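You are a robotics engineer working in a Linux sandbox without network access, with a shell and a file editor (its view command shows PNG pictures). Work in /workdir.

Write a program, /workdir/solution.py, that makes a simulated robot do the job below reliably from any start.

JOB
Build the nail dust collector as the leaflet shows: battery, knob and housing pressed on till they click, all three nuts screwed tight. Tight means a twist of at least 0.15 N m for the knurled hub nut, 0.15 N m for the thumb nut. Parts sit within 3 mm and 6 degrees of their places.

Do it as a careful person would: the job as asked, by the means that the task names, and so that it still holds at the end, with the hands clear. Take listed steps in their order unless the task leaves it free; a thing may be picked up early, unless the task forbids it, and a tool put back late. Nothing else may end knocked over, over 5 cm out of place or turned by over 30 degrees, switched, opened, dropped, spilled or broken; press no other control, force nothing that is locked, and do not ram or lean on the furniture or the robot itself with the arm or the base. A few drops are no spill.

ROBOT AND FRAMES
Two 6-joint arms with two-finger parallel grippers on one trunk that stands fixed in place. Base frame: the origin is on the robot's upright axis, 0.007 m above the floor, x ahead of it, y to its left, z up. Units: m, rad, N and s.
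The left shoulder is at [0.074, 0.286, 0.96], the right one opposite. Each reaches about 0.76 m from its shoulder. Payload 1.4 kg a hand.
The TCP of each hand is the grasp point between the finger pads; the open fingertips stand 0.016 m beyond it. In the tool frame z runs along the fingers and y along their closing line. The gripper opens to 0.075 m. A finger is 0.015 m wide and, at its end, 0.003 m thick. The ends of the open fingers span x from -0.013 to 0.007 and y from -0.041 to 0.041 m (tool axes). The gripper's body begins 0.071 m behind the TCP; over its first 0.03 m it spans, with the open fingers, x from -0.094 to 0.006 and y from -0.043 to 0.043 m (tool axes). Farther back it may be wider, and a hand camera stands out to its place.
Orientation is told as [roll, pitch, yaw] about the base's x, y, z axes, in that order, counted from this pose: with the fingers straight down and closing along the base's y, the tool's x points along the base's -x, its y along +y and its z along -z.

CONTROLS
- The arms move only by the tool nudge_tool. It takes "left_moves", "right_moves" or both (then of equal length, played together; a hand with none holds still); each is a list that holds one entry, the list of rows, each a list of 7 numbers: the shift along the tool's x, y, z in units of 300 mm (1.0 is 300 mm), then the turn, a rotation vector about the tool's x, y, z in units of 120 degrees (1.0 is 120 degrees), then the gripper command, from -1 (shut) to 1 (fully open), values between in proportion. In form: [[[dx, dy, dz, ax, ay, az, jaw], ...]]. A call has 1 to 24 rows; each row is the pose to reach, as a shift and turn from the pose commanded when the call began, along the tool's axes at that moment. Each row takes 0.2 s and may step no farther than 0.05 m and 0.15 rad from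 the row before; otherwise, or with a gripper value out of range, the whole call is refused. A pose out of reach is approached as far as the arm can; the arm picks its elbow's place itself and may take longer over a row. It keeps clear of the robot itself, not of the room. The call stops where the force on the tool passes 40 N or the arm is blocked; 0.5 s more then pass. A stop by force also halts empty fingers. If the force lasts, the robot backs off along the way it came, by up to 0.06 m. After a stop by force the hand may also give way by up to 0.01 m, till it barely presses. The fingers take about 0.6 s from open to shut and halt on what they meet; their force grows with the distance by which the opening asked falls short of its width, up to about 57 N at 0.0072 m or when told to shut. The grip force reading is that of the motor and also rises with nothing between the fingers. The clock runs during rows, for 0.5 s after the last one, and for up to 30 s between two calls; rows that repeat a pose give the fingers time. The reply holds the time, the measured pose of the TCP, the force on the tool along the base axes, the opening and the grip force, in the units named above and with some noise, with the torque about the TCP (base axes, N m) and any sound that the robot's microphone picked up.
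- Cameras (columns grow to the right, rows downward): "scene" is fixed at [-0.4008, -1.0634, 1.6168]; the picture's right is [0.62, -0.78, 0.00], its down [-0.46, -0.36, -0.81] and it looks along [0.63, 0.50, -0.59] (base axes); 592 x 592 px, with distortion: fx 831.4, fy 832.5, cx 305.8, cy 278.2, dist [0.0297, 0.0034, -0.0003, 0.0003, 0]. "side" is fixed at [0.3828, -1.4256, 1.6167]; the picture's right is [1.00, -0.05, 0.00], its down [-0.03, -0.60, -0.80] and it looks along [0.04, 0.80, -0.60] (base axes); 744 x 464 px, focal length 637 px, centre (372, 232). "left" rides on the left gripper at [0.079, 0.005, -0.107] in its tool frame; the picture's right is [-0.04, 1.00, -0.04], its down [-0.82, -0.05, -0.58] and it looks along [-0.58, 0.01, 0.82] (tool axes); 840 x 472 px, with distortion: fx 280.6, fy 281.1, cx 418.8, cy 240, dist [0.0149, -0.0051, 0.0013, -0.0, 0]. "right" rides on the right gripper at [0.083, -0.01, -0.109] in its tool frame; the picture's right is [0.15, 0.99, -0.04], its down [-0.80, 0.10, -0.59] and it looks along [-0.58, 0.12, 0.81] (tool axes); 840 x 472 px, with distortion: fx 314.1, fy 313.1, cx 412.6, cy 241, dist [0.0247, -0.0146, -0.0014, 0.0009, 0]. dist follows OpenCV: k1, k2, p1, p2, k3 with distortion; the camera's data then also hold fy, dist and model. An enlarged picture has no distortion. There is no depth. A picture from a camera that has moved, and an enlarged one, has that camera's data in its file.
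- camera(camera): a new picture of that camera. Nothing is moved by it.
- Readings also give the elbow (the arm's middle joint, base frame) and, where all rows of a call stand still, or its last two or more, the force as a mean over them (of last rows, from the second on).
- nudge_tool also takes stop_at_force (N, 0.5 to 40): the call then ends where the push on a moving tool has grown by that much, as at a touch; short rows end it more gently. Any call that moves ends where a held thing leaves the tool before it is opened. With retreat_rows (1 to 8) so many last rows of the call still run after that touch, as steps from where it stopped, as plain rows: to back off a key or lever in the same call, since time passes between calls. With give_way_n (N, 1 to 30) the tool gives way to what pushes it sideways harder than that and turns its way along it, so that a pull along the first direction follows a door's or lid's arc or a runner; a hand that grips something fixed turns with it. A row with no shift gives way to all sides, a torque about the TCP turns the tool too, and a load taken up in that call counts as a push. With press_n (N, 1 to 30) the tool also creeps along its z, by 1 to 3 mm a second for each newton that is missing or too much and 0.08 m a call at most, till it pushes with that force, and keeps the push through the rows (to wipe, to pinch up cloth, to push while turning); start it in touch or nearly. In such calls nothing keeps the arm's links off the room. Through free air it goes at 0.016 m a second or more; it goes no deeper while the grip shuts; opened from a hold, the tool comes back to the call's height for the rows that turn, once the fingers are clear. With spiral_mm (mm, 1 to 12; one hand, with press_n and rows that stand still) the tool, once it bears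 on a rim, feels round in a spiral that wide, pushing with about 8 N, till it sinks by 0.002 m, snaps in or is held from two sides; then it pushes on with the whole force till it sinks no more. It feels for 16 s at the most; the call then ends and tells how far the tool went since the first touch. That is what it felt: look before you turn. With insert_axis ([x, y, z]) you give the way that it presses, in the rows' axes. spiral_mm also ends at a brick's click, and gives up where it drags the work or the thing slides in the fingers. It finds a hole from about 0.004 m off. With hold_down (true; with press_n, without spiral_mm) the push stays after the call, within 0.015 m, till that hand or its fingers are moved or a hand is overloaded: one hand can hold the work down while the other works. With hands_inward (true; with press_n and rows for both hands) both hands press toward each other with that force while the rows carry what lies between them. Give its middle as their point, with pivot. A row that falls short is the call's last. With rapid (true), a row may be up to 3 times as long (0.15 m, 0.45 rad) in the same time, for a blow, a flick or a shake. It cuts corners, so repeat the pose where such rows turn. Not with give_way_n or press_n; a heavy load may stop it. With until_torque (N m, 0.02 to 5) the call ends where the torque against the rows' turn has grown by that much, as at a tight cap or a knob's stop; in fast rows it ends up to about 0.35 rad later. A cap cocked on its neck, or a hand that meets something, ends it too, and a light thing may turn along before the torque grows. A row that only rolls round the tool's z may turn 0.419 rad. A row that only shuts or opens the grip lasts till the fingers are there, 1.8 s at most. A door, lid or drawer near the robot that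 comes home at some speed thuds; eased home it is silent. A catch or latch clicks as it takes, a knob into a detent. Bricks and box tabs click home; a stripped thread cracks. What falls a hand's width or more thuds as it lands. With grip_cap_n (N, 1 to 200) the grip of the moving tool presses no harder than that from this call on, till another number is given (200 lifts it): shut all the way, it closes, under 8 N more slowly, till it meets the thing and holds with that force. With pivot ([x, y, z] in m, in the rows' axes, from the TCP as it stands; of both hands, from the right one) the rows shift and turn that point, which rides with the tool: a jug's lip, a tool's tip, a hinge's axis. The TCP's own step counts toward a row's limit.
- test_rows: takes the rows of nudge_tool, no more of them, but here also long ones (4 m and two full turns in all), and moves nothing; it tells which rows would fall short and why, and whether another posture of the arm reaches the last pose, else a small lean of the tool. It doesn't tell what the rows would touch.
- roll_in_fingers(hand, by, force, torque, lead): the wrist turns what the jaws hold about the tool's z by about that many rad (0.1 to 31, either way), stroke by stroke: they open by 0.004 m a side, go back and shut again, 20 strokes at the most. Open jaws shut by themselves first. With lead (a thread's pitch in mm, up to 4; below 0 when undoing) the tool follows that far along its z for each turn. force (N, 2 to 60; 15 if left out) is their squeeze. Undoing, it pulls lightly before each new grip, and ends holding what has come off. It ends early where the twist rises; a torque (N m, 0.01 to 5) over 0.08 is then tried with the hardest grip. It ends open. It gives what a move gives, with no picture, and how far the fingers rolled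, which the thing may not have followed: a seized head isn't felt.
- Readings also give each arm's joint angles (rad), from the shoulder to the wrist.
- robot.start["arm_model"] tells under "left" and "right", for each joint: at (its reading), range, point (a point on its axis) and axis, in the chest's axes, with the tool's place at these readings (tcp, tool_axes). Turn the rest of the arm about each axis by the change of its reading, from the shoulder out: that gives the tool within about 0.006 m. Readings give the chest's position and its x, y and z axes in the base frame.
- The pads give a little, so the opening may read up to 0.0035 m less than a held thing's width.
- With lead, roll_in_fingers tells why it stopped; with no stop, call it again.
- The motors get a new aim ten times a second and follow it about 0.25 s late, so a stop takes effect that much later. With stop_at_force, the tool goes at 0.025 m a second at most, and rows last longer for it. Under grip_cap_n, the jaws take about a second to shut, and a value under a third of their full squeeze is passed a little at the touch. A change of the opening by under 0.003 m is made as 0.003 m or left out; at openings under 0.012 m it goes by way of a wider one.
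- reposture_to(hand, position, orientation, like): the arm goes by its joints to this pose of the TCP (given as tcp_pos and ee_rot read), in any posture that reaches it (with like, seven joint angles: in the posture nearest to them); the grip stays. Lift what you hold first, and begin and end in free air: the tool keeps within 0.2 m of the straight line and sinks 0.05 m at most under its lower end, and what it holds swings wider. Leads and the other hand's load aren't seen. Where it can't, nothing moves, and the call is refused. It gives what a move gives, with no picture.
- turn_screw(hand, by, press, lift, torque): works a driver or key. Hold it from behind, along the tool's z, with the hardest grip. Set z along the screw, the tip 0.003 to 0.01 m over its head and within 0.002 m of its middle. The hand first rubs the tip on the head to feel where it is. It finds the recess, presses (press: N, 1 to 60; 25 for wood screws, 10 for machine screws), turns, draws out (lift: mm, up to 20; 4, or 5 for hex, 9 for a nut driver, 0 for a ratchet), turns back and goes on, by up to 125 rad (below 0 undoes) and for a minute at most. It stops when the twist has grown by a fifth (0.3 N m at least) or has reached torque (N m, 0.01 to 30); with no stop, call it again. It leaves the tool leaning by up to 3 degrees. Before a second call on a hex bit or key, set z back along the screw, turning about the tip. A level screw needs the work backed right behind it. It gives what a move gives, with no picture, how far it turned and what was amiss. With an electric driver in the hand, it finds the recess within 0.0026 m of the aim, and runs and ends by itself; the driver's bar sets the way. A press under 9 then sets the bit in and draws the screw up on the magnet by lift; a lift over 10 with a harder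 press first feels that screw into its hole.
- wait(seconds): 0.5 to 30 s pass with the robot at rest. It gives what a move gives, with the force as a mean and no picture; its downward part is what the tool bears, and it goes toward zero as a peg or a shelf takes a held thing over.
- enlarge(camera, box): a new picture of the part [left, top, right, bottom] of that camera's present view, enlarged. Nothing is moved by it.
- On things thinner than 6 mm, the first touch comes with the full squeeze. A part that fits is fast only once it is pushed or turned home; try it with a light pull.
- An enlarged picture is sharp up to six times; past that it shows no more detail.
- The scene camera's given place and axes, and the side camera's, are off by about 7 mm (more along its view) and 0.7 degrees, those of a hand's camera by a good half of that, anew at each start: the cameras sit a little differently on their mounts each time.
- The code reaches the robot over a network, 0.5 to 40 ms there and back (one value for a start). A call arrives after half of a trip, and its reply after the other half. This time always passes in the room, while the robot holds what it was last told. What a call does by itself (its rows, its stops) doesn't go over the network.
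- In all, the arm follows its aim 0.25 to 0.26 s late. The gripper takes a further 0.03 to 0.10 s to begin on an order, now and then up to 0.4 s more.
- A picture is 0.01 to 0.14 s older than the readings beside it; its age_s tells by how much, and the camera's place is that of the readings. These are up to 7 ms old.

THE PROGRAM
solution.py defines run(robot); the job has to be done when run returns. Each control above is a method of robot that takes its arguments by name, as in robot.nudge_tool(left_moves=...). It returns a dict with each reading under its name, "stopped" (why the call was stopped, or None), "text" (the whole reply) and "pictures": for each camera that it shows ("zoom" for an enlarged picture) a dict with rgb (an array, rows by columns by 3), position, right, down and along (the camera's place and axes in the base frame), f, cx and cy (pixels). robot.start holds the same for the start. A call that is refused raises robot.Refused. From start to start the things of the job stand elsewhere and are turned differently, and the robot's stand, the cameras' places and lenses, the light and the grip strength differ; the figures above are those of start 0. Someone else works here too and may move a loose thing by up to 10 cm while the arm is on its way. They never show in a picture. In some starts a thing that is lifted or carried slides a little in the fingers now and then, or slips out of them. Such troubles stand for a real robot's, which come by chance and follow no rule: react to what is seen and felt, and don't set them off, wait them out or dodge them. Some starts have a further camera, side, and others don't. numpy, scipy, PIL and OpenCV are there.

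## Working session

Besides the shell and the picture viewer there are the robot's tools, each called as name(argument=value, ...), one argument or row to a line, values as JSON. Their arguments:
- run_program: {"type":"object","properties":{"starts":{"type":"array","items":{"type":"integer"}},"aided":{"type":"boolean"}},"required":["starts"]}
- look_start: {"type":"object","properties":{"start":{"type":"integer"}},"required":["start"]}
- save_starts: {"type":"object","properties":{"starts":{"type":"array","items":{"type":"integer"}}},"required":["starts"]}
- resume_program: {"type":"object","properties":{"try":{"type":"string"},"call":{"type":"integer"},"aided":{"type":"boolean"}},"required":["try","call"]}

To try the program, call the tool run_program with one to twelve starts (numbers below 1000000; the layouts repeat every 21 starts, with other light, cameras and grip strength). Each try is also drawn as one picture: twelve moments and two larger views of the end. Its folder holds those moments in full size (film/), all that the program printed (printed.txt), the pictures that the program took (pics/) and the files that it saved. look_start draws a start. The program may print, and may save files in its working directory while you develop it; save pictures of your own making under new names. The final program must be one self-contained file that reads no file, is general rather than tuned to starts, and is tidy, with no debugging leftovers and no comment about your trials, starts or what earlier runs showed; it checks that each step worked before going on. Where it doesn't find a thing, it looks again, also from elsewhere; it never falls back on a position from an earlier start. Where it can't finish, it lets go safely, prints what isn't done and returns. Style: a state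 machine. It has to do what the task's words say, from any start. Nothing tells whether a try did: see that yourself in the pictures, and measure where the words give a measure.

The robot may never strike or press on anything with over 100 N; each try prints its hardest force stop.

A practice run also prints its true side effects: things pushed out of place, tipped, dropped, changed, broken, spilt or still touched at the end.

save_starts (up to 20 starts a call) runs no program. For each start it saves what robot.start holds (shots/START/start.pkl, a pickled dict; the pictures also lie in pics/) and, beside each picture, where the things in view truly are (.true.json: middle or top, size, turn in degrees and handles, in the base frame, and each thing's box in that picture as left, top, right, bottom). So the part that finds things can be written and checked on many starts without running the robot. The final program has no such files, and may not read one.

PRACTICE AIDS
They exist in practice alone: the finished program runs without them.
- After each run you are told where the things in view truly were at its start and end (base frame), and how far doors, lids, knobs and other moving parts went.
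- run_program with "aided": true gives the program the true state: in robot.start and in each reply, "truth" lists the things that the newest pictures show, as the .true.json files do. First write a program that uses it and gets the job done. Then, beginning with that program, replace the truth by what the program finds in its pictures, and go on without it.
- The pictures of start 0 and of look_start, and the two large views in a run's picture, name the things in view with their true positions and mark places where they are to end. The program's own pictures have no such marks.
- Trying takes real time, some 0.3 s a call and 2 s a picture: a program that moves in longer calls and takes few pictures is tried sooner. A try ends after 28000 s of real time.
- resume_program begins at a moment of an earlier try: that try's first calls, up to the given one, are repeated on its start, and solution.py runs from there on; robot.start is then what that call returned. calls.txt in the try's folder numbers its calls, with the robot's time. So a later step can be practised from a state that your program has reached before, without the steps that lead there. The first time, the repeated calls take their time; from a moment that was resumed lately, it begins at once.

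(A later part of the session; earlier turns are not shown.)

```bash
cd /workdir && cat src/57_scout.py src/55_world.py
```

```text
# ---------------------------------------------------------------- finding things

class Scout:
    """Searches whole pictures for the things whose places are not known, and maps the table."""
    CELL = 2 * MM
    GROUND = np.stack(np.meshgrid(np.arange(0.1, 0.9, CELL), np.arange(-0.9, 0.6, CELL), 0.0, indexing="ij"), -1)[:, :, 0]

    def __init__(self, world):
        self.world, self.mistaken = world, []

    def overhead(self, camera, view, height, unmasked=()):
        """A view laid onto a plane over the table: the cells' places and colours, and which show nothing known."""
        bare = np.ones(view.rgb.shape[:2], np.uint8)
        for shape, scale, T in self.world.occluders(camera, [*self.world.boards, *unmasked]):
            for *_, corners in shape.solids:
                corners = apply(T, corners * MM * scale)
                if corners[:, 2].min() > 0.02:
                    cv2.fillConvexPoly(bare, cv2.convexHull(np.rint(view.project(corners)).astype(np.int32)), 0)
        places = self.GROUND + UP * (self.world.table.T[2, 3] + height)
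        uv = view.project(apply(inv(camera.T), places)).astype(np.float32)
        return places, view.colours(uv, 0.7), cv2.remap(cv2.erode(bare, np.ones((5, 5))), uv, None, cv2.INTER_NEAREST) > 0

    def clues(self, camera, view, kind):
        """Places where the view shows a blot of a kind's colour and size, the likeliest first."""
        world, height = self.world, kind.shape.middle[2] + Board.THICKNESS / 2
        perches = [thing for thing in world.things
                   if world.boards and thing.scaled and kind.colour not in thing.shape.materials]
        places, colours, bare = self.overhead(camera, view, height, perches)
        suits = likeness(colours, kind.colour)[0] * bare
        if not kind.small:
            light = np.log(colours.mean(-1) + 12)
            suits *= ramp(cv2.morphologyEx(light, cv2.MORPH_GRADIENT, np.ones((3, 3))), 0.05, 0.2)
        size = kind.shape.extent / self.CELL
        stride = max(1, int(size / 5))
        blots = cv2.blur(cv2.blur(suits, (int(0.7 * size) | 1,) * 2), (int(0.7 * size) | 1,) * 2)[::stride, ::stride]
        peaks = np.argwhere((blots == ndimage.maximum_filter(blots, 7)) & (blots > 0.03))
        ring = np.array([rot_z(a)[:2, 0] for a in np.arange(12) * math.pi / 6]) * 1.6 * size / stride
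        around = ndimage.map_coordinates(blots, (peaks[:, None] + ring).transpose(2, 0, 1), order=1, mode="nearest")
        strength = blots[tuple(peaks.T)] - np.sort(around, 1)[:, -3 if kind.small else -5]
        found = []
        for k in np.argsort(-strength):
            place = places[tuple(peaks[k] * stride)]
            if (strength[k] > (0.1 if kind.small else 0.02) and all(norm(place - p) > kind.shape.extent / 2 for p in found)
                    and min(norm((place - arm.base)[:2]) for arm in world.arms) < 0.8 + kind.shape.extent):
                found.append(place)
        eye, lift = camera.T[:3, 3], UP * kind.shape.middle[2]
        others = [thing for thing in world.things + world.boards if thing not in perches]
        return [world.cast(eye - lift, place[None] - lift, others)[0] + lift for place in found[:kind.count + 4]]

    def guesses(self, camera, view, thing, place, radius, best=1):
        """The poses near a place, in the camera's frame, that suit a view best."""
        back, known = inv(camera.T), sum(other.known for other in self.world.things)
        unsure = thing.kind.turns == ROUND or thing.dropped and best > 1 or known < 2
        depths = (1.0, 0.925, 1.075) if unsure else (1.0,)
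        poses = [pose(apply(back, place) * depth, back[:3, :3] @ R) @ pose(-thing.shape.middle * thing.scale)
                 for depth in depths for R in thing.kind.attitudes(thing.dropped)]
        return search(view, thing.shape, thing.scale, poses, radius, self.others(camera, thing), best)

    def others(self, camera, thing):
        return self.world.occluders(camera, self.world.boards + [thing])

    def examine(self, camera, thing, place, radius=0.012, least_share=0.6):
        """Takes a close picture of a place, and enters the thing if it is there."""
        world, shape, others = self.world, thing.shape, self.others(camera, thing)
        view = world.snap(camera, place[None], 1.3 * shape.extent + radius)
        if not view:
            return False

        def fitted(T, reach):
            return Fit(view, shape, thing.scale, T, T, np.diag(spread(20, 6) ** 2), others, reach)

        def middle(fit):
            return apply(camera.T @ fit.T, shape.middle * thing.scale)

        def merit(fit):
            upright = abs((camera.T @ fit.T)[2, 2]) > math.cos(12 * DEG)
            return fit.score * min(1.0, fit.share / (0.8 if thing.kind.small else 0.6)) + 0.05 * upright

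        guesses = self.guesses(camera, view, thing, place, radius, 7 if thing.kind.small or thing.dropped else 3)
        fits = [fitted(T, reach) for _, T, reach in guesses]
        if thing.known:
            fits.append(fitted(thing.seen_from(camera), 12.0))
        fits += [fitted(fit.T @ change, 8.0) for fit in fits for change in thing.kind.lookalikes]
        near = radius + 0.3 * shape.extent + 0.01 + 0.12 * norm(place - camera.T[:3, 3])
        fit = max((fit for fit in fits if norm(middle(fit) - place) < near), key=merit, default=None)
        least_score = 0.8 if thing.kind is LEAFLET else 0.58 if thing.kind.turns == ROUND else 0.52
        least_share *= 1.0 if shape is thing.kind.shape else 0.3
        if fit is None or fit.score < least_score or fit.share < least_share or not self.vacant(middle(fit), thing):
            return False
        if fit.score < 0.8 and any(kind is thing.kind and norm(spot - middle(fit)) < 0.025 for kind, spot in self.mistaken):
            return False
        thing.shape = thing.kind.shape
        thing.put(camera, camera.T @ fit.T, spread(50, 10))
        world.accept(camera, thing, fit)
        world.rest(thing)
        thing.known, thing.dropped = True, False
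        return True

    def leads(self, views, thing):
        """Cameras and places that are worth a close picture, the most promising first."""
        clues = [(rank, camera, place) for camera, view in views.items()
                 for rank, place in enumerate(self.clues(camera, view, thing.kind))]
        doubtful = []
        for _, camera, place in sorted(clues, key=lambda clue: clue[0] + 2 * norm(clue[2] - clue[1].T[:3, 3])):
            if self.vacant(place, thing):
                for score, T, _ in self.guesses(camera, views[camera], thing, place, 0.6 * thing.shape.extent):
                    lead = camera, apply(camera.T @ T, thing.shape.middle * thing.scale)
                    if score > (0.62 if thing.kind.small else 0.45):
                        yield lead
                    elif score > 0.25:
                        doubtful.append((score, lead))
        for _, lead in sorted(doubtful, key=lambda item: -item[0])[:thing.kind.count + 2]:
            if self.vacant(lead[1], thing):
                yield lead

    def vacant(self, place, thing):
        return all(norm((other.middle - place)[:2]) > (0.01 if thing.known else 0.02)
                   for other in self.world.all(thing.kind) if other.known and other is not thing)

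    def scan(self, cameras):
        world = self.world
        views = {camera: world.picture(camera) for camera in cameras}
        for kind in sorted(KIT, key=lambda kind: not all(thing.known for thing in world.all(kind))):
            missing = [thing for thing in world.all(kind) if not thing.known]
            for camera, place in self.leads(views, missing[0]) if missing else ():
                if self.examine(camera, missing[-1], place) and missing.pop() and not missing:
                    break
            if not kind.small and kind is not LEAFLET and not missing and not world.boards:
                for camera, view in views.items():
                    world.sight(camera, view, world.all(kind)[0])
        return views

    def votes(self, views, among):
        """For each cell, how many views show board there, how many the table top and how many something else."""
        votes = np.zeros((3, *among.shape), np.float32)
        for camera, view in views.items():
            _, colours, bare = self.overhead(camera, view, Board.THICKNESS)
            r, g, b = np.moveaxis(np.log(colours + 12), -1, 0)
            shade = np.stack([r - b, g - (r + b) / 2, 0.3 * g], -1)
            samples = shade[bare & (among > 0)]
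            if len(samples) > 5000:
                samples = samples[np.argsort(samples[:, 0])]
                cool, warm = np.median(samples[:len(samples) // 3], 0), np.median(samples[-len(samples) // 5:], 0)
                board, top = (np.linalg.norm(shade - c, axis=-1) < norm(warm - cool) / 2 for c in (cool, warm))
                votes += np.array([board, top, ~board & ~top]) * bare * (1.0 if camera.parent else 0.5)
        return votes

    def map_table(self, views):
        """Enters the two boards, which lie among the parts."""
        world, cells = self.world, self.GROUND[..., :2]
        middles = np.array([thing.middle[:2] for thing in world.things if thing.known and thing.scaled])
        among = np.zeros(cells.shape[:2], np.uint8)
        cv2.fillConvexPoly(among, cv2.convexHull(((middles - cells[0, 0]) / self.CELL)[:, ::-1].astype(np.int32)), 1)
        board, top, other = self.votes(views, among)
        evidence = board - top - 0.3 * other

        def square(p, points):
            local = np.abs((points - p[:2]) @ rot_z(p[2] * 7)[:2, :2])
            return ramp(p[3] / 2 - np.maximum(local[..., 0], local[..., 1]), -self.CELL, self.CELL)

        for _ in range(2):
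            trusted = np.where(among, evidence, np.minimum(evidence, 0))
            start = cells[among > 0][cv2.blur(trusted, (int(0.27 / self.CELL),) * 2)[among > 0].argmax()]
            near = np.linalg.norm(cells - start, axis=-1) < 0.26
            points, values, p = cells[near], evidence[near], np.array([*start, 0.0, 0.29])
            for _ in range(2):
                options = dict(initial_simplex=p + 0.015 * np.eye(5, 4), xatol=2e-4, fatol=3)
                p = optimize.minimize(lambda p: -values @ square(p, points) + ((p[3] - 0.29) / MM) ** 2 / 5, p,
                                      method="Nelder-Mead", options=options).x
            world.boards.append(Board(world.belief, p[3]))
            landmark = min((thing for thing in world.things if thing.known and not thing.kind.small),
                           key=lambda thing: norm(thing.middle[:2] - p[:2]))
            world.boards[-1].lay(world.table, landmark, pose((*p[:2], 0), rot_z(p[2] * 7)))
            evidence = evidence - 9 * square(p, cells)


# ---------------------------------------------------------------- the robot and the table

class World:
    FIT_ERROR, SQUASHED_FIT_ERROR = spread((0.12, 0.12, 0.5), 0.25), spread((0.15, 0.15, 40), 2)

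    def __init__(self, robot):
        self.robot, self.belief = robot, Belief()
        self.left, self.right = self.arms = [Arm(robot, self.belief, side) for side in ("left", "right")]
        self.fixed = [Camera(self.belief, name, robot.start["pictures"][name])
                      for name in ("scene", "side") if name in robot.start["pictures"]]
        self.table = Frame(self.belief, None, pose((0, 0, self.right.base[2] - 0.22)), spread((0, 0, 15), 0))
        self.things = [Thing(self.belief, kind) for kind in KIT for _ in range(kind.count)]
        self.chassis, self.housing, self.boards = self.all(CHASSIS)[0], self.all(HOUSING)[0], []

    def all(self, kind):
        return [thing for thing in self.things if thing.kind is kind]

    def loose(self):
        """The parts that lie about."""
        return [thing for thing in self.things if thing.known and not thing.seat and thing.kind not in (CHASSIS, LEAFLET)]

    def bodies(self, but=()):
        """What is known to stand on the table."""
        things = [thing for thing in self.things if (self.chassis if thing.seat else thing).known]
        return [thing.body() for thing in things + self.boards if thing not in but]

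    def lose(self, thing):
        """Gives a thing up for lost. The chassis will be sought with all that is built on it."""
        thing.known = bool(thing.seat)
        if thing is self.chassis:
            whole = Shape(0)
            for part in [thing] + [part for part in self.things if part.seat]:
                T = part.seen_from(thing)
                whole.add(part.kind.shape, pose(T[:3, 3] / (thing.scale * MM), T[:3, :3]))
            thing.shape = whole.done()
        raise Setback(f"the {thing.name} is not where it was expected")

    def cast(self, eye, points, but=()):
        """Where rays from the eye first meet a known thing on their way to the points."""
        share = np.ones(len(points))
        for shape, scale, T in self.bodies(but):
            share = np.minimum(share, shape.hits(apply(inv(T), eye) / scale, apply(inv(T), points) / scale).min(0))
        return eye + (points - eye) * share[:, None]

    def hides(self, thing, eye):
        return norm(self.cast(eye, thing.middle[None], [thing])[0] - thing.middle) > thing.shape.extent

    def ground(self, points, but=()):
        """The heights of what lies under the points."""
        points = points * (1, 1, 0) + UP * self.table.T[2, 3]
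        return self.cast(points.mean(0) + 20 * UP, points, but)[:, 2]

    def rest(self, thing):
        """Takes it that a thing lies on what is under it."""
        if thing.kind.flip is not None and thing.T[2, 2] < 0:
            thing.local = thing.local @ pose(thing.kind.flip[:3, 3] * thing.scale, thing.kind.flip[:3, :3])
        thing.attach(self.table)
        T, corners = thing.local, thing.corners()
        around = np.vstack([thing.middle, corners + unit((corners - thing.middle) * (1, 1, 0)) * 8 * MM])
        under = self.ground(around, [thing]) if self.boards else self.table.T[2, 3] + np.array([0, Board.THICKNESS])
        uneven, foot = np.ptp(under) / MM, corners[:, 2].min()
        height, doubt = (under.min(), 1) if self.boards and foot < under.min() else (np.median(under), 1 + 0.6 * uneven)
        level = pose(T[:3, 3] + UP * (height - foot), rot_exp(np.cross(T[:3, 2], UP)) @ T[:3, :3])
        sway = 1e3 if lean(T) > 12 * DEG else 0.3 + uneven / 4
        thing.pin(level, spread((1e4, 1e4, doubt), (sway, sway, 1e3)))

    def occluders(self, camera, but=()):
        hands = [(hand_shape(round(arm.width / MM), arm.camera is not camera), 1.0, arm.T) for arm in self.arms]
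        back = inv(camera.T)
        return [(shape, scale, back @ T) for shape, scale, T in self.bodies(but) + hands]

    def snap(self, camera, points, margin):
        """An enlarged picture of the points with a margin (m) round them, or None if they are out of view."""
        points, whole = apply(inv(camera.T), points), camera.whole
        points = points[points[:, 2] > 0.03]
        if not len(points):
            return None
        uv, pad = whole.project(points), whole.f * margin / points[:, 2:]
        low, high = np.maximum((uv - pad).min(0), 0), np.minimum((uv + pad).max(0), whole.size)
        if np.any(high - low < 4):
            return None
        half = whole.size * min(1.0, max(np.max((high - low) / whole.size), 1 / 6)) / 2
        middle = np.clip((low + high) / 2, half, whole.size - half)
        return self.picture(camera, [*(middle - half), *(middle + half)])

    def picture(self, camera, box=None):
        box = np.rint(box or [0, 0, *camera.whole.size]).astype(int).tolist()
        picture = self.robot.enlarge(camera=camera.name, box=box)["pictures"]["zoom"]
        if camera.parent:
            camera.parent.note(camera_pose(picture) @ inv(camera.given))
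        return View(picture)

    def expect(self, camera, frame):
        """A frame's believed pose in a camera's frame, how that hangs on the state, and its covariance."""
        expected, H = frame.seen_from(camera), frame.jacobian_from(camera)
        if frame.scaled:
            H[:3, self.belief.states[0]] -= expected[:3, 3]
        return expected, H, H @ self.belief.P @ H.T + np.diag(spread(0.5, 0.4) ** 2)

    def accept(self, camera, frame, fit):
        _, H, _ = self.expect(camera, frame)
        before, ray, far = self.belief.scale, unit(fit.T[:3, 3]), norm(fit.T[:3, 3])
        axes = twice(rot_exp(np.cross(UP, ray)))
        squashed = any(arm.load is frame and frame.kind is DAMPER for arm in self.arms)
        error = (self.SQUASHED_FIT_ERROR if squashed else self.FIT_ERROR) * np.repeat([max(1.0, far / 0.2), 1.0], 3)
        error[2] = math.hypot(error[2], far * 0.6 / np.ptp(fit.outline.uv, axis=0).max() / max(fit.share, 0.3))
        soften = np.linalg.inv(np.eye(6) + fit.information @ axes @ np.diag(error ** 2) @ axes.T)

        def residual():
            size = self.belief.scale / before if frame.scaled else 1.0
            return gap(pose(fit.T[:3, 3] * size, fit.T[:3, :3]), frame.seen_from(camera))

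        self.belief.update(H, soften @ fit.information, residual, soften @ fit.pull)

    @staticmethod
    def match(view, shape, scale, expected, covariance, others):
        """The best fit of a shape near where it is expected."""
        middle = apply(expected, shape.middle * scale)
        L, across = lever(middle - expected[:3, 3]), np.eye(3) - np.outer(unit(middle), unit(middle))
        radius = 3 * math.sqrt(np.linalg.eigvalsh(across @ (L @ covariance @ L.T)[:3, :3] @ across)[-1])
        fits = [Fit(view, shape, scale, expected, expected, covariance, others,
                    min(30.0, max(8.0, min(radius, 3 * MM) * view.f / middle[2])))]
        if fits[0].score < 0.8 or radius > 4 * MM:
            telling = np.eye(3) - np.outer(expected[:3, 2], expected[:3, 2]) * (shape.extent < 0.02)
            variances, axes = np.linalg.eigh(telling @ covariance[3:, 3:] @ telling)
            step = max(4 * DEG, 2.5 * MM / shape.extent)
            count = min(8, int(2.5 * math.sqrt(variances[-1]) / step + 0.5))
            poses = [pose(middle, rot_exp(axes[:, -1] * k * step)) @ shifted(expected, -middle)
                     for k in range(-count, count + 1)]
            fits += [Fit(view, shape, scale, start, expected, covariance, others, reach)
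                     for _, start, reach in search(view, shape, scale, poses, radius + 3 * MM, others, 2)]
        for fit in fits:
            d = gap(fit.T, expected)
            fit.surprise = d @ np.linalg.solve(covariance, d)
        return max(fits, key=lambda fit: fit.score - 0.002 * fit.surprise / max(fit.share, 0.25))

    def sight(self, camera, view, thing, rival=-math.inf):
        """Learns from a view where a thing is. Tells whether it was seen, or None if too little of it shows.
        The more its pose surprises, the more plainly that has to beat a rival score."""
        expected, _, covariance = self.expect(camera, thing)
        if not view or apply(expected, thing.shape.middle)[2] < 0.03:
            return False
        fit = self.match(view, thing.shape, thing.scale, expected, covariance, self.occluders(camera, [thing]))
        shaded = thing.seat or thing.kind is DAMPER and thing.parent in self.arms
        least = max(rival + 0.08 + 0.015 * fit.surprise, 0.37 if shaded else thing.kind.least_score)
        if fit.score < least or fit.surprise > 60:
            return False
        if fit.count < 60 and fit.share < (0.05 if fit.score > 0.75 else 0.12):
            return None
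        self.accept(camera, thing, fit)
        thing.score = fit.score
        return True

    def sight_load(self, arm, view, slip):
        """Sees that the held thing is there. Its pose is changed only if it plainly has slid between the fingers."""
        thing, camera, certain = arm.load, arm.camera, self.belief.P.copy()
        if not view:
            return False
        T, others = thing.seen_from(camera), self.occluders(camera, [thing])
        still = Fit(view, thing.shape, thing.scale, T, T, np.diag(spread(0.03, 0.03) ** 2), others, 4)
        if still.score > 0.9 * thing.score:
            return True
        slide = 2.0 if thing.kind is DAMPER else 0.6
        thing.loosen(slip * spread((slide, 0.15, slide), (0.4, 7, 0.4)), pose(PINCH))
        thing.loosen(spread((0, 0, 4 * (slip - 1)), 0), inv(arm.T))
        if self.sight(camera, view, thing, still.score):
            return True
        self.belief.P = certain
        return still.score > 0.6 * thing.score

    def look(self, camera, thing):
        return self.sight(camera, self.snap(camera, thing.corners(), 0.02), thing)

    def find_fingers(self, arm):
        """Learns how a hand's camera sits from where it sees the fingers."""
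        shape = hand_shape(round(arm.width / MM, 1), body=False, fine=True)
        view = self.snap(arm.camera, apply(arm.T, shape.corners[shape.corners[:, 2] > -0.02]), 0.02)
        expected, _, covariance = self.expect(arm.camera, arm)
        fit = self.match(view, shape, 1.0, expected, covariance, [])
        if fit.score > 0.5:
            self.accept(arm.camera, arm, fit)
        return fit.score > 0.5
```

```bash
cd /workdir && cat src/80_job.py
```

```text
# ---------------------------------------------------------------- the job as a state machine

State = enum.Enum("State", "SURVEY SEARCH CHOOSE UNCOVER APPROACH GRASP CARRY RAKE SET_DOWN INSERT PRESS RELEASE "
                           "CHECK SCREW RECOVER GIVE_UP FINISH END")


class Job:
    """Each state is the method of that name. It gives the next state, or raises a Setback."""
    MOST_SETBACKS, MOST_MOVES = 9, 18

    def __init__(self, robot):
        self.world = world = World(robot)
        self.scout, self.planner = Scout(world), Planner(world)
        self.hands = Hands(world, self.scout, self.planner)
        self.seats = leaflet_steps(*(world.all(kind)[0] for kind in (CHASSIS, MOTOR, IMPELLER, HOUSING, GRILLE)))
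        self.arm, self.errand, self.move, self.troubled = world.right, None, NO_MOVE, None
        self.berth, self.berthed, self.fumbles, self.picked, self.to_put_aside = None, False, 0, NO_MOVE, []
        self.setbacks, self.moves = collections.Counter(), collections.Counter()

    def run(self):
        state = State.SURVEY
        while state is not State.END:
            try:
                state = getattr(self, state.name.lower())()
            except Exception as trouble:
                print(f"{state.name}: {trouble}")
                self.setbacks[self.seat] += 1
                self.troubled = state
                if state in (State.GIVE_UP, State.FINISH):
                    state = State(state.value + 1)
                else:
                    state = State.RECOVER if self.setbacks[self.seat] < self.MOST_SETBACKS else State.GIVE_UP
        undone = [f"{seat.kind.name} {seat.fixing or 'put in place'}" for seat in self.seats if not seat.done]
        print("Not done: " + "; ".join(undone) + "." if undone else "The dust collector is built.")

    @property
    def seat(self):
        return next((seat for seat in self.seats if not seat.done), None)

    @property
    def missing(self):
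        return [thing for thing in self.world.things if not thing.known and thing.kind is not LEAFLET]

    def scan(self):
        return self.scout.scan([arm.camera for arm in self.world.arms] + self.world.fixed)

    def look_about(self):
        for stances in LOOKOUTS:
            if self.missing:
                self.hands.spread_out(stances)
                self.scan()

    def survey(self):
        """Finds the parts and the boards."""
        world, hands = self.world, self.hands
        hands.spread_out(PARKED)
        for arm in world.arms:
            world.find_fingers(arm)
        self.scan()
        if not world.chassis.known:
            self.look_about()
        if not world.chassis.known:
            raise Setback("the chassis was not found")
        hands.circle(self.planner.nearest_arm(world.chassis), world.chassis)
        self.look_about()
        hands.spread_out(PARKED)
        self.scout.map_table(self.scan())
        for thing in [world.chassis, *world.loose()]:
            world.rest(thing)
        return State.CHOOSE

    def search(self):
        """Finds again what was moved or dropped."""
        self.scan()
        self.look_about()
        if self.missing:
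            self.scout.mistaken.clear()
        return State.CHOOSE

    def choose(self):
        """Decides what is to be moved next."""
        world, planner, seat = self.world, self.planner, self.seat
        if seat is None:
            return State.FINISH
        if self.moves[seat] > self.MOST_MOVES:
            return State.GIVE_UP
        if not world.chassis.known:
            raise Setback("the chassis was not found")
        if seat.thing:
            return State.SCREW
        if not self.berthed and self.berth is None:
            self.berth = planner.berth()
            self.berthed = self.berth is None
        for planner.pick_gap in PICK_GAPS:
            for self.errand in self.errands():
                self.move = self.errand()
                if self.move:
                    self.moves[seat] += 1
                    return State.CARRY if self.move.arm.load else State.APPROACH
        return State.UNCOVER

    def uncover(self):
        """Takes back the last steps, if that frees a part that has fallen in under the fan."""
        planner, kind, self.to_put_aside = self.planner, self.seat.kind, []
        done = [seat for seat in reversed(self.seats) if seat.done]
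        steps = list(itertools.takewhile(lambda seat: seat.kind in (IMPELLER, MOTOR), done))
        buried = [thing for thing in self.world.loose() if thing.kind is kind and kind.small]
        for count, thing in itertools.product(range(1, len(steps) + 1), buried):
            covers = [seat.thing for seat in steps[:count]]
            if planner.without(covers, lambda: planner.relay(thing, None)):
                self.to_put_aside = covers + [thing]
                for seat in steps[:count]:
                    seat.vacate()
                return State.CHOOSE
        raise Setback(f"no {kind.name} is in sight and in reach")

    def errands(self):
        """Planners of the moves that would help now, the most urgent first."""
        world, planner, seat, held = self.world, self.planner, self.seat, self.arm.load

        def bringing(thing):
            return lambda: planner.bring(thing, seat)

        def raking(thing):
            return lambda: planner.rake(thing)

        def aside(thing):
            own = next((other for other in self.seats
                        if other.kind is thing.kind and not other.done and other.host not in world.loose()), None)
            return lambda: own and planner.relay(thing, own) or planner.relay(thing, None)

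        def berthing():
            return planner.direct(world.chassis, self.berth[None])

        def clearing(thing, errand, depth):
            for other in planner.hindrances(thing, errand):
                yield from clearing(other, aside(other), depth - 1) if depth else [aside(other)]

        if held is world.chassis:
            yield berthing
        elif held:
            due = held.kind is seat.kind and self.berthed and self.fumbles < 2 and not self.to_put_aside
            yield bringing(held) if due else aside(held)
        if held:
            yield lambda: self.picked
        if self.to_put_aside:
            yield aside(self.to_put_aside[0])
            return
        if not self.berthed:
            planner.reserved = [world.chassis.body(self.berth)]
            yield from [aside(thing) for thing in planner.in_the_way(CHASSIS)] or [berthing]
            self.berthed = True
        planner.reserved = reserved = [world.housing.body(raised(other.pose(), 0.015)) for other in self.seats
                                       if other.kind is HOUSING and not other.done]
        if seat.kind is HOUSING and self.moves[seat] < 4:
            yield from map(aside, planner.in_the_way(HOUSING))
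        wanted = sorted((thing for thing in world.loose() if thing.kind is seat.kind),
                        key=lambda thing: norm(thing.middle - seat.pose()[:3, 3]))
        yield from map(bringing, wanted)
        for depth, thing in itertools.product((0, 1), wanted):
            planner.reserved = reserved
            yield from clearing(thing, bringing(thing), depth)
        for thing in wanted:
            far = distance_from(planner.nearest_arm(thing), thing.middle) > FAIR_REACH
            if far and thing.kind.small and world.housing in world.loose():
                planner.reserved = reserved + [world.housing.body(T) for T in planner.sweep(thing)]
                yield from map(aside, planner.in_the_way(HOUSING))
                yield raking(thing)
                yield from clearing(world.housing, raking(thing), 0)

    def replan(self):
        self.move = self.errand()
        if not self.move:
            raise Setback("no way to go on with this part")

    def approach(self):
        """Comes down over the part in stages, and plans the grip anew from each closer look."""
        thing, seat = self.move.thing, self.seat
        for stage in range(5):
            self.arm, hover = self.move.arm, self.hands.hover(self.move, 0.02 if stage else 0.06)
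            miss = gap(hover, self.arm.T)
            if stage > 1 and norm(miss[:2]) < 5 * MM and norm(miss[3:]) < 4 * DEG:
                return State.GRASP
            self.hands.make_way(self.arm)
            self.hands.travel(self.arm, hover, min(FULL_OPENING, self.move.width + self.planner.pick_gap))
            if stage < 4:
                self.hands.inspect(self.arm, thing, afresh=stage == 0)
                unpressed = seat.fixing == RAM or seat.fixing == CLICK and not self.arm.clicked
                if thing.kind is seat.kind and seat.holds(thing) and not (unpressed or self.to_put_aside):
                    return State.CHECK
                self.replan()
        return State.GRASP

    def grasp(self):
        """Takes the part. A grip that fails is avoided the next time."""
        self.fumbles, self.picked = 0, self.move._replace(goal=raised(self.move.source, 3 * MM), seat=None, catch=None)
        self.arm.clicked = False
        self.planner.failed_grips.append(self.move.hand)
        self.hands.grasp(self.move)
        self.planner.failed_grips.clear()
        self.replan()
        return State.CARRY

    def carry(self):
        """Brings the part over its goal."""
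        seat = self.move.seat
        self.hands.carry(self.arm, raised(self.move.goal, seat.mouth + 0.018 if seat else 0.018))
        return State.INSERT if seat else State.RAKE if self.move.catch else State.SET_DOWN

    def rake(self):
        """Draws a far part into reach with the held one."""
        self.hands.watch(self.arm, self.arm.load)
        self.hands.check_turn(self.arm.load, self.move.goal)
        self.hands.drag(self.arm, self.move.goal, *self.move.catch)
        return State.CHOOSE

    def set_down(self):
        """Puts the part on the table, and sees how it has come to lie."""
        thing = self.arm.load
        self.hands.watch(self.arm, thing)
        self.hands.check_turn(thing, self.move.goal)
        self.hands.touch_down(self.arm, self.move.goal)
        self.hands.let_go(self.arm, self.world.table)
        self.berthed |= thing is self.world.chassis
        self.to_put_aside = [other for other in self.to_put_aside if other is not thing]
        self.hands.inspect(self.arm, thing, afresh=lean(thing.T) > 8 * DEG)
        self.world.rest(thing)
        return State.CHOOSE

    def insert(self):
        """Lines the part up with its seat and slides it in."""
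        self.hands.lower(self.arm, self.seat)
        return State.PRESS if self.seat.fixing in (CLICK, RAM) else State.RELEASE

    def press(self):
        """Pushes till a click is heard."""
        seat = self.seat
        self.hands.press(self.arm, seat)
        if seat.fixing == CLICK:
            return State.RELEASE
        seat.host.seat.take(seat.host, home=True)
        seat.done = True
        return State.CHOOSE

    def release(self):
        """Lets go of a part in its seat, and sees where it has come to rest."""
        seat, thing = self.seat, self.arm.load
        self.hands.let_go(self.arm, seat.host)
        if seat.fixing == CLICK:
            thing.put(seat.host, seat.nearest(thing.T), spread(0.4, 0.5))
        else:
            above = 0.0 if thing.kind is DAMPER else max(0.0, seat.misfit(thing)[1])
            thing.put(seat.host, seat.nearest(thing.T, above), spread((0.7, 0.7, 4), 2))
        self.hands.watch(self.arm, thing, seat.landmarks)
        return State.CHECK

    def check(self):
        """Ticks a step off if the part was seen in its place. A housing that has clicked needs no further push."""
        seat, thing = self.seat, self.move.thing
        if not seat.holds(thing):
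            raise Setback(f"the {thing.name} does not sit in its place")
        seat.done = seat.fixing != THREAD
        seat.take(thing, home=self.arm.clicked if thing.kind is HOUSING else seat.done)
        if thing.kind is HOUSING and self.arm.clicked:
            self.seat.done = True
        return State.CHOOSE

    def screw(self):
        """Turns the nut stroke by stroke, till it is down and a new grip finds it tight.

        A nut that draws its part down may slacken its fellow, which is therefore tried once more."""
        seat, nut = self.seat, self.seat.thing
        self.arm, holds = self.planner.stroke(seat)
        self.hands.make_way(self.arm)
        self.hands.travel(self.arm, seat.pose(seat.mouth + 0.015) @ holds[0], nut.kind.grips[0][1] + 0.012)
        turns, stops = 0.0, 0
        while turns < 16 and stops < 6:
            angle, stopped, tight = self.hands.turn(self.arm, seat, holds)
            turns, stops = turns + angle / (2 * math.pi), (stops + 1) * stopped
            if tight and stops > 1 and angle < 40 * DEG and seat.misfit(nut)[1] < 3.5 * MM:
                for fellow in self.seats:
                    if fellow.kind is seat.kind and fellow.done and not fellow.retried:
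                        fellow.done, fellow.retried = False, True
                seat.done = True
                self.arm.rise(0.03)
                return State.CHOOSE
        raise Setback(f"the {nut.name} does not come tight")

    def recover(self):
        """Ends any push, lets go of a part that is no longer held well, and gets the hand clear."""
        arm, thing = self.arm, self.arm.load
        reply = self.world.robot.wait(seconds=1.0)
        for each in self.world.arms:
            each.read(reply)
        arm.relax()
        if thing:
            self.fumbles += 1
            unfit = self.troubled is State.GRASP or self.troubled is State.SET_DOWN and (self.fumbles > 2 or not thing.known)
            thing.known = arm.grips
            if arm.grips and arm.clicked and self.move.seat is self.seat:
                return State.PRESS
            if arm.grips and unfit:
                self.hands.feel_down(arm)
            if unfit or not arm.grips:
                thing.attach(self.world.table)
                arm.load, thing.known, thing.dropped = None, False, True
        if not arm.load:
            arm.jaws(max(arm.opening, arm.width + RELEASE_GAP))
        height = min(arm.T[2, 3] + (0.035 if arm.load else 0.07), self.world.table.T[2, 3] + 0.2)
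        arm.move(arm.aims_for([lifted(arm, arm.true_q, height)]), pace=0.008)
        arm.aim = arm.reading
        return State.SURVEY if not self.world.boards else State.SEARCH if self.missing else State.CHOOSE

    def give_up(self):
        """Puts back what is still held."""
        if self.arm.load and self.arm.grips:
            self.move = self.picked
            self.arm.rise(0.03)
            self.carry()
            self.hands.touch_down(self.arm, self.move.goal)
            self.hands.let_go(self.arm, self.world.table)
        return State.FINISH

    def finish(self):
        """Takes the hands away."""
        if not (self.arm.load and self.arm.grips):
            self.arm.load = None
            self.arm.jaws(self.arm.width + RELEASE_GAP)
        self.hands.spread_out(PARKED)
        return State.END


def run(robot):
    Job(robot).run()
```

```bash
cd /workdir && cat src/70_hands.py
```

```text
# ---------------------------------------------------------------- what the hands can do

# Where a hand looks over the table from: swing inwards (degrees), reach and height (m), and tilt (degrees).
PARKED = {"right": (-30, 0.18, 0.08, 15), "left": (8, 0.18, 0.08, 15)}
LOOKOUTS = [{"right": (10, 0.26, 0.1, 15), "left": (45, 0.3, 0.1, 15)},
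            {"right": (-10, 0.22, 0.06, 0), "left": (40, 0.26, 0.06, 0)},
            {"right": (-25, 0.28, 0.1, 15), "left": (15, 0.28, 0.1, 15)},
            {"left": PARKED["left"], "right": (40, 0.3, 0.06, 0)},
            {"left": PARKED["left"], "right": (15, 0.44, 0.06, 10)},
            PARKED]


class Hands:
    TOUCH, FIRM = 6.0, 31.0
    # The twist (N m) that is read of a tight nut, the wrist's own friction included, and that which ends a fast stroke.
    TIGHT, RUN_DOWN = 0.22, 0.25
    SOFT_SQUEEZE = 2.0 * MM
    # Where to try again, along and across the camera's view. Along it, a thing that catches too low seems too far off.
    PECKS = np.array([(0, 0), (1, 0), (-1, 0), (2, 0.5), (-2, -0.5), (0.5, -1.3), (-0.5, 1.3), (0, 0)]) * MM

    def __init__(self, world, scout, planner):
        self.world, self.scout, self.planner = world, scout, planner

    def travel(self, arm, T, opening=None):
        aims = arm.aims_for(self.planner.path(arm, T, opening or arm.width))
        arm.move(aims + aims[-1:] * 2, opening)

    def stand(self, arm, stance):
        swing, reach, height, tilt = stance
        swing *= arm.sign * DEG
        T = pose(arm.base + rot_z(swing) @ (reach, 0, height), hand_axes(swing, tilt * DEG))
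        if not arm.load and norm(gap(T, arm.T)[:3]) > 0.03:
            self.travel(arm, T, FULL_OPENING)

    def spread_out(self, stances):
        for side, stance in stances.items():
            self.stand(getattr(self.world, side), stance)

    def make_way(self, arm):
        self.spread_out({side: stance for side, stance in PARKED.items() if side != arm.side})

    def circle(self, arm, thing):
        """Looks at a thing from three sides, which tells much about the arm and the size of the kit."""
        self.make_way(arm)
        ahead, reach = heading(thing.middle - arm.base), min(0.42, distance_from(arm, thing.middle) - 0.08)
        for height, turn in ((0.16, -0.7), (0.11, 0.7), (0.12, 0.0)):
            place = arm.base + rot_z(ahead) @ (reach, 0, thing.middle[2] + height - arm.base[2])
            self.travel(arm, pose(place, hand_axes(ahead + turn, 0.3)))
            self.world.find_fingers(arm)
            self.world.look(arm.camera, thing)

    def watch(self, arm, thing, landmarks=()):
        """Sees where a thing and at least one of the landmarks are."""
        world, camera = self.world, arm.camera
        if arm.load and not arm.grips:
            raise Setback(f"the {thing.name} has slipped out of the fingers")
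        if landmarks:
            world.chassis.loosen(spread((0.3, 0.3, 0), (0, 0, 0.15)))
        for doubt, margin in ((1, 0.04 if landmarks else 0.02), (3, 0.07)):
            view = world.snap(camera, thing.corners(), margin)
            marks = [world.sight(camera, view, mark) for mark in landmarks]
            adrift = False in marks and True not in marks
            seen = world.sight_load(arm, view, doubt) if arm.load is thing else world.sight(camera, view, thing)
            if seen and not adrift and (arm.load is not thing or self.pinched(arm)):
                return
            arm.doubt(2)
            if not seen and arm.load is not thing:
                thing.loosen(spread(5, 6))
            if adrift:
                world.chassis.loosen(spread((15, 15, 0), (0, 0, 6)))
        world.lose(world.chassis if adrift else thing)

    @staticmethod
    def pinched(arm):
        thing = arm.load
        return thing.shape.distance(apply(inv(thing.local), [PINCH, *(TIPS + PINCH)]) / thing.scale).min() < 1 * MM

    def inspect(self, arm, thing, afresh):
        """Sees how a loose thing lies."""
        def found(radius):
            return self.scout.examine(arm.camera, thing, thing.middle, radius + 0.4 * thing.shape.extent, 0.35)

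        thing.loosen(spread((3, 3, 1), (0.5, 0.5, 2)))
        if not (afresh and thing.kind is not CHASSIS and found(0.015) or self.world.look(arm.camera, thing) or found(0.04)):
            self.scout.mistaken.append((thing.kind, thing.middle))
            self.world.lose(thing)

    @staticmethod
    def depth(thing, hand):
        """How far the fingertips are below a thing's top."""
        return max(0.0, thing.corners()[:, 2].max() - apply(hand, TIPS + PINCH)[:, 2].min())

    def hover(self, move, height):
        return raised(move.hand, self.depth(move.thing, move.hand) + height)

    def grasp(self, move):
        """Takes a thing from just above it, lifts it and sees how it sits between the fingers."""
        arm, thing, planned = move.arm, move.thing, move.thing.middle

        def hand(above=0.0):
            return shifted(move.hand, thing.middle - planned + UP * above)

        arm.go(hand(3 * MM))
        for _ in range(3):
            if not self.world.hides(thing, arm.camera.T[:3, 3]):
                self.watch(arm, thing)
            miss = norm(gap(hand(), arm.T)[:2])
            arm.go(hand())
            if miss < 2.5 * MM:
                break
        if norm(gap(hand(), arm.T)[:3]) > 5 * MM:
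            raise Setback(f"the hand did not get to the {thing.name}")
        if thing.kind is DAMPER:
            arm.pinch(move.width - self.SOFT_SQUEEZE)
        else:
            arm.jaws(0.0)
        if not arm.grips or abs(arm.width - move.width) > 6 * MM:
            raise Setback(f"the fingers missed the {thing.name}")
        thing.local = inv(thing.parent.T) @ shifted(move.source, thing.middle - planned)
        thing.attach(arm)
        arm.load = thing
        thing.loosen(spread((0.5, 4, 0.3), (4, 1, 4)), pose(PINCH))
        thing.pin(inv(move.hand) @ move.source, spread((1e3, 0.5, 1e3), (1.5, 1e3, 1.5)))
        arm.rise(0.06 if thing.kind is CHASSIS else 0.03)
        thing.loosen(spread(0.3, (0.3, 2, 0.3)), pose(PINCH))
        if thing.kind in (MOTOR, IMPELLER):
            thing.loosen(spread(0, (0, 0, 12)), thing.local)
        gripped = apply(inv(thing.local), PINCH)
        if not self.world.look(arm.camera, thing):
            self.watch(arm, thing)
        slide = apply(thing.local, gripped) - PINCH
        if norm(slide) > 5 * MM or thing.kind is DAMPER and slide @ arm.T[2, :3] < -2 * MM:
            raise Setback(f"the {thing.name} has slid between the fingers")

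    def carry(self, arm, T):
        self.travel(arm, T @ inv(arm.load.local))

    @staticmethod
    def check_turn(thing, goal):
        if norm(gap(goal, thing.T)[3:]) > 9 * DEG:
            raise Setback(f"the {thing.name} has turned between the fingers")

    def touch_down(self, arm, goal):
        arm.go(raised(goal, 3 * MM) @ inv(arm.load.local))
        if arm.load.kind is DAMPER:
            arm.go(raised(goal, -2.5 * MM) @ inv(arm.load.local))
        else:
            self.feel_down(arm)

    def feel_down(self, arm):
        touch = max(self.TOUCH - 1, min(arm.force[2], self.TOUCH) + 3)
        for _ in range(25):
            if arm.force[2] > touch:
                return
            arm.rise(-3 * MM)
        raise Setback(f"nothing bears the {arm.load.name}")

    def drag(self, arm, goal, thing, shift):
        """Lowers what is held over a thing, draws both over the table and lifts it off again."""
        start = raised(goal, -2.5 * MM) @ inv(arm.load.local)
        for share in (0, *np.linspace(0, 1, 8)):
            start = raised(start, 1.5 * MM * (arm.force[2] > self.TOUCH))
            arm.go(shifted(start, share * shift), pace=0.006)
        arm.go(shifted(arm.T, -8 * MM * unit(shift)))
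        arm.rise(0.04)
        thing.put(self.world.table, shifted(thing.T, shift - 0.015 * unit(shift)), spread((10, 10, 1), 1))
        self.watch(arm, arm.load)

    def align(self, arm, seat, edge, aside):
        """Brings the held thing over its seat, just clear of an edge at this height, or higher if it catches there."""
        thing, above, beside, miss = arm.load, edge + 3 * MM, math.inf, np.zeros(6)
        for slack in np.linspace(0.9, 1.8, 8) * MM * (2 if seat.fixing == RAM else 1):
            if arm.force[2] > self.TOUCH:
                arm.relax(3 * MM)
                above += 2 * MM
            self.watch(arm, thing, seat.landmarks)
            goal = shifted(seat.nearest(thing.T, above), aside)
            self.check_turn(thing, goal)
            last, miss = miss[:2], gap(goal, thing.T)
            if norm(miss[:2]) < slack and abs(miss[2]) < 2 * MM and norm(miss[3:]) * max(0.05, thing.shape.extent) < slack:
                return
            lift = 2 * MM if norm(miss[:2]) > max(2 * MM, 0.8 * beside) else 0.0
            above, beside = above + lift, norm(miss[:2])
            if beside + norm(miss[3:]) * thing.shape.extent > 8 * MM:
                lift += 8 * MM
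            overshot = miss[:2] @ last < -0.4 * last @ last
            arm.go(raised(goal, lift) @ inv(thing.local), 0.5 if overshot else 1.0 if norm(miss[:3]) > 3 * MM else 0.7)
        raise Setback(f"the {thing.name} could not be lined up")

    def sink(self, arm, seat, step, steer, aside=0.0):
        """Moves the held thing down into its seat by a step, and somewhat towards its middle."""
        thing, most = arm.load, spread(1.5, 1.5)
        goal = shifted(seat.nearest(thing.T, seat.misfit(thing)[1]), aside)
        hand = nudged(thing.T, np.clip(gap(goal, thing.T) * steer, -most, most)) @ inv(thing.local)
        arm.go(raised(hand, -step), pace=0.003)
        self.watch(arm, thing, seat.landmarks)

    def lower(self, arm, seat):
        """Slides the held thing into its seat as far as it goes easily. Where it catches, it is tried a little aside."""
        thing, touches, touching, aside, soft = arm.load, 0, False, 0.0, seat.kind is DAMPER
        partway = seat.fixing in (CLICK, THREAD)
        rim = seat.mouth - (5 if soft else 3.5 if partway else 2.3) * MM
        bottom = rim - 2 * MM if soft else 1 * MM
        enough = rim if soft or partway else seat.proud
        self.align(arm, seat, seat.mouth, aside)
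        for _ in range(36):
            above, grip = seat.misfit(thing)[1], thing.seen_from(arm.camera)
            touches += touching
            if above < bottom or touches > len(self.PECKS) or touching and above < enough:
                break
            if touching:
                enough += 0.15 * MM * (seat.fixing == THREAD)
                peck = self.PECKS[touches - 1] * (1.0 if soft else 0.6 if above > rim else 0.35)
                peck[0] += soft * 0.7 * np.clip(seat.mouth - 1.2 * MM - above, -2 * MM, 3 * MM)
                aside = rot_z(heading(thing.middle - arm.camera.T[:3, 3])) @ (*peck, 0)
                arm.rise(max(0.0, arm.reading[2, 3] - arm.aim[2, 3]) + 2 * MM)
                self.align(arm, seat, seat.mouth if above > rim else above, aside)
            else:
                careful = seat.fixing != RAM and (above > rim or seat.fixing or soft)
                self.sink(arm, seat, min(3 * MM if careful else 6 * MM, above - bottom + 1.2 * MM), 0.6, aside)
            slid = np.any(np.abs(gap(thing.seen_from(arm.camera), grip)) > spread(0.8, 3))
            touching = arm.force[2] > (0.4 if soft else 1) * self.TOUCH or slid
        if seat.misfit(thing)[1] > enough:
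            raise Setback(f"the {thing.name} did not go into its seat")

    def press(self, arm, seat):
        for _ in range(18):
            if arm.clicked or arm.force[2] > self.FIRM:
                break
            self.sink(arm, seat, 2.5 * MM, np.repeat([0.0, 0.6 * (seat.fixing == CLICK)], 3))
        arm.relax()
        if not arm.clicked:
            raise Setback(f"no click was heard under the {arm.load.name}")

    def let_go(self, arm, bearer):
        thing = arm.load
        if arm.force[2] > 4:
            arm.relax()
        arm.jaws(arm.width + RELEASE_GAP + 1 * MM)
        thing.attach(bearer)
        arm.load = None
        thing.loosen(spread((2, 2, 4), 3))
        arm.rise(self.depth(thing, arm.T) + 0.012, 0.008)
        arm.move([arm.aim])

    def tighten(self, arm, aims):
        """Bears down and turns on in small steps. Tells whether the twist came well over tight, or stayed over it."""
        grip, surplus = inv(aims[0]) @ raised(arm.aim, -3 * MM), 0.0
        for (A, B), share in itertools.product(zip(aims, aims[1:]), (0.5, 1.0)):
            arm.move([nudged(A, share * gap(B, A)) @ grip] * 2)
            surplus = (surplus + arm.twist - self.TIGHT) * (arm.twist > self.TIGHT)
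            if surplus > self.TIGHT:
                break
        arm.rise(2.5 * MM)
        return surplus > self.TIGHT

    def turn(self, arm, seat, holds):
        """Gives a nut one stroke. Tells how far it went with ease, whether the twist rose, and whether it is tight."""
        nut, opening = seat.thing, arm.opening

        def reached():
            return int(np.argmin([norm(gap(aim, arm.reading)[3:]) for aim in aims]))

        for _ in range(4):
            nut.loosen(spread((0, 0, 0.7), 0))
            self.watch(arm, nut, seat.landmarks)
            hands = seat.pose(seat.misfit(nut)[1]) @ holds
            miss = norm(gap(hands[0], arm.T)[:2])
            arm.go(hands[0])
            if miss < 2 * MM:
                break
        aims = [raised(aim, -1.5 * MM) for aim in arm.aims_for(inverse(arm.base, hands))]
        arm.jaws(0.0)
        if abs(arm.width - nut.kind.grips[0][1] * nut.scale) > 4 * MM:
            raise Setback(f"the fingers missed the {nut.name}")
        stopped = bool(arm.play(aims[1:], until_torque=self.RUN_DOWN))
        easy = reached()
        tight = stopped and self.tighten(arm, aims[easy:])
        arm.jaws(opening)
        if stopped:
            arm.aim = arm.reading
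        arm.move([raised(aim, 3.5 * MM) for aim in aims[reached()::-1] + aims[:1]])
        axis = pose(nut.seen_from(self.world.table)[:3, 3])
        self.world.chassis.loosen(spread((1.5, 1.5, 0), (0, 0, 4 if stopped else 0.5)), axis)
        return easy * norm(gap(holds[0], holds[1])[3:]), stopped, tight
```

```bash
cd /workdir && ls runs/036_start315 runs/036_start315/pics | head -150; cut -c1-140 runs/036_start315/calls.txt | head -170
```

```text
runs/036_start315:
calls.txt
film
film.png
pics
printed.txt
solution.py

runs/036_start315/pics:
000_left.json
000_left.png
000_right.json
000_right.png
000_scene.json
000_scene.png
000_side.json
000_side.png
003_zoom.json
003_zoom.png
004_zoom.json
004_zoom.png
005_zoom.json
005_zoom.png
006_zoom.json
006_zoom.png
007_zoom.json
007_zoom.png
008_zoom.json
008_zoom.png
009_zoom.json
009_zoom.png
011_zoom.json
011_zoom.png
012_zoom.json
012_zoom.png
013_zoom.json
013_zoom.png
014_zoom.json
014_zoom.png
016_zoom.json
016_zoom.png
017_zoom.json
017_zoom.png
018_zoom.json
018_zoom.png
019_zoom.json
019_zoom.png
020_zoom.json
020_zoom.png
021_zoom.json
021_zoom.png
023_zoom.json
023_zoom.png
024_zoom.json
024_zoom.png
025_zoom.json
025_zoom.png
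026_zoom.json
026_zoom.png
027_zoom.json
027_zoom.png
028_zoom.json
028_zoom.png
029_zoom.json
029_zoom.png
032_zoom.json
032_zoom.png
033_zoom.json
033_zoom.png
035_zoom.json
035_zoom.png
036_zoom.json
036_zoom.png
039_zoom.json
039_zoom.png
040_zoom.json
040_zoom.png
042_zoom.json
042_zoom.png
043_zoom.json
043_zoom.png
044_zoom.json
044_zoom.png
045_zoom.json
045_zoom.png
048_zoom.json
048_zoom.png
050_zoom.json
050_zoom.png
052_zoom.json
052_zoom.png
057_zoom.json
057_zoom.png
060_zoom.json
060_zoom.png
071_zoom.json
071_zoom.png
074_zoom.json
074_zoom.png
076_zoom.json
076_zoom.png
079_zoom.json
079_zoom.png
083_zoom.json
083_zoom.png
087_zoom.json
087_zoom.png
100_zoom.json
100_zoom.png
104_zoom.json
104_zoom.png
106_zoom.json
106_zoom.png
108_zoom.json
108_zoom.png
113_zoom.json
113_zoom.png
115_zoom.json
115_zoom.png
126_zoom.json
126_zoom.png
129_zoom.json
129_zoom.png
131_zoom.json
131_zoom.png
133_zoom.json
133_zoom.png
138_zoom.json
138_zoom.png
140_zoom.json
140_zoom.png
154_zoom.json
154_zoom.png
1 2.0 s nudge_tool
2 4.5 s nudge_tool
3 4.5 s enlarge
4 4.6 s enlarge
5 4.7 s enlarge
6 4.7 s enlarge
7 4.8 s enlarge
8 4.8 s enlarge
9 5.1 s enlarge
10 6.4 s enlarge
11 8.3 s enlarge
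12 9.6 s enlarge
13 10.4 s enlarge
14 11.5 s enlarge
15 11.9 s enlarge
16 12.1 s enlarge
17 13.7 s enlarge
18 14.9 s enlarge
19 16.3 s enlarge
20 17.0 s enlarge
21 17.7 s enlarge
22 18.3 s enlarge
23 18.9 s enlarge
24 20.0 s enlarge
25 20.6 s enlarge
26 21.1 s enlarge
27 24.3 s nudge_tool
28 24.3 s enlarge
29 24.3 s enlarge
30 27.6 s nudge_tool
31 27.6 s enlarge
32 27.6 s enlarge
33 29.9 s nudge_tool
34 29.9 s enlarge
35 29.9 s enlarge
36 33.1 s nudge_tool
37 33.1 s enlarge
38 33.2 s enlarge
39 33.2 s enlarge
40 33.2 s enlarge
41 39.1 s nudge_tool
42 39.1 s enlarge
43 41.1 s nudge_tool
44 41.1 s enlarge
45 43.9 s nudge_tool
46 43.9 s enlarge
47 45.1 s nudge_tool
48 46.0 s nudge_tool
49 47.2 s nudge_tool
50 47.2 s enlarge
51 51.2 s nudge_tool
52 51.2 s enlarge
53 52.6 s nudge_tool
54 53.3 s nudge_tool
55 54.0 s nudge_tool
56 54.7 s nudge_tool
57 55.4 s nudge_tool
58 56.3 s nudge_tool
59 57.7 s nudge_tool
60 59.6 s nudge_tool
61 60.3 s nudge_tool
62 60.3 s enlarge
63 63.7 s nudge_tool
64 63.7 s enlarge
65 66.8 s nudge_tool
66 66.8 s enlarge
67 69.3 s nudge_tool
68 69.3 s enlarge
69 70.6 s nudge_tool
70 72.0 s nudge_tool
71 73.1 s nudge_tool
72 73.1 s enlarge
73 77.6 s nudge_tool
74 78.9 s nudge_tool
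75 78.9 s enlarge
76 80.3 s nudge_tool
77 81.0 s nudge_tool
78 81.7 s nudge_tool
79 82.4 s nudge_tool
80 83.1 s nudge_tool
81 83.8 s nudge_tool
82 85.0 s nudge_tool
83 86.3 s nudge_tool
84 88.0 s nudge_tool
85 88.7 s nudge_tool
86 88.7 s enlarge
87 93.1 s nudge_tool
88 94.6 s nudge_tool
89 94.6 s enlarge
90 96.4 s nudge_tool
91 96.4 s enlarge
92 98.2 s nudge_tool
93 98.2 s enlarge
94 99.4 s nudge_tool
95 100.3 s nudge_tool
96 101.5 s nudge_tool
97 101.5 s enlarge
98 103.5 s nudge_tool
99 103.5 s enlarge
100 104.8 s nudge_tool
101 105.5 s nudge_tool
102 106.3 s nudge_tool
103 107.0 s nudge_tool
104 107.7 s nudge_tool
105 108.6 s nudge_tool
106 109.9 s nudge_tool
107 111.0 s nudge_tool
108 111.7 s nudge_tool
109 111.8 s enlarge
110 113.9 s nudge_tool
111 113.9 s enlarge
112 115.2 s nudge_tool
113 115.3 s enlarge
114 117.4 s nudge_tool
115 117.4 s enlarge
116 118.6 s nudge_tool
117 120.0 s nudge_tool
118 121.4 s nudge_tool
119 121.4 s enlarge
120 123.1 s nudge_tool
121 123.1 s enlarge
122 124.4 s nudge_tool
123 125.1 s nudge_tool
124 125.8 s nudge_tool
125 126.6 s nudge_tool
126 127.3 s nudge_tool
127 128.0 s nudge_tool
128 128.7 s nudge_tool
129 129.8 s nudge_tool
130 131.2 s nudge_tool
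131 132.9 s nudge_tool
132 133.6 s nudge_tool
133 133.6 s enlarge
134 146.3 s wait
135 147.2 s nudge_tool
136 148.3 s nudge_tool
137 150.6 s nudge_tool
138 163.2 s wait
139 164.1 s nudge_tool
140 165.2 s nudge_tool
141 167.3 s nudge_tool
142 180.2 s wait
143 181.1 s nudge_tool
144 182.2 s nudge_tool
145 182.9 s nudge_tool
146 195.4 s wait
147 196.3 s nudge_tool
148 197.5 s nudge_tool
149 198.2 s nudge_tool
150 210.9 s wait
151 211.9 s nudge_tool
152 213.0 s nudge_tool
153 213.7 s nudge_tool
154 226.2 s wait
155 227.2 s nudge_tool
156 228.3 s nudge_tool
157 229.0 s nudge_tool
158 241.7 s wait
159 242.6 s nudge_tool
160 243.8 s nudge_tool
161 244.5 s nudge_tool
162 256.8 s wait
163 257.8 s nudge_tool
164 258.9 s nudge_tool
165 259.6 s nudge_tool
166 272.0 s nudge_tool
167 274.5 s nudge_tool
```

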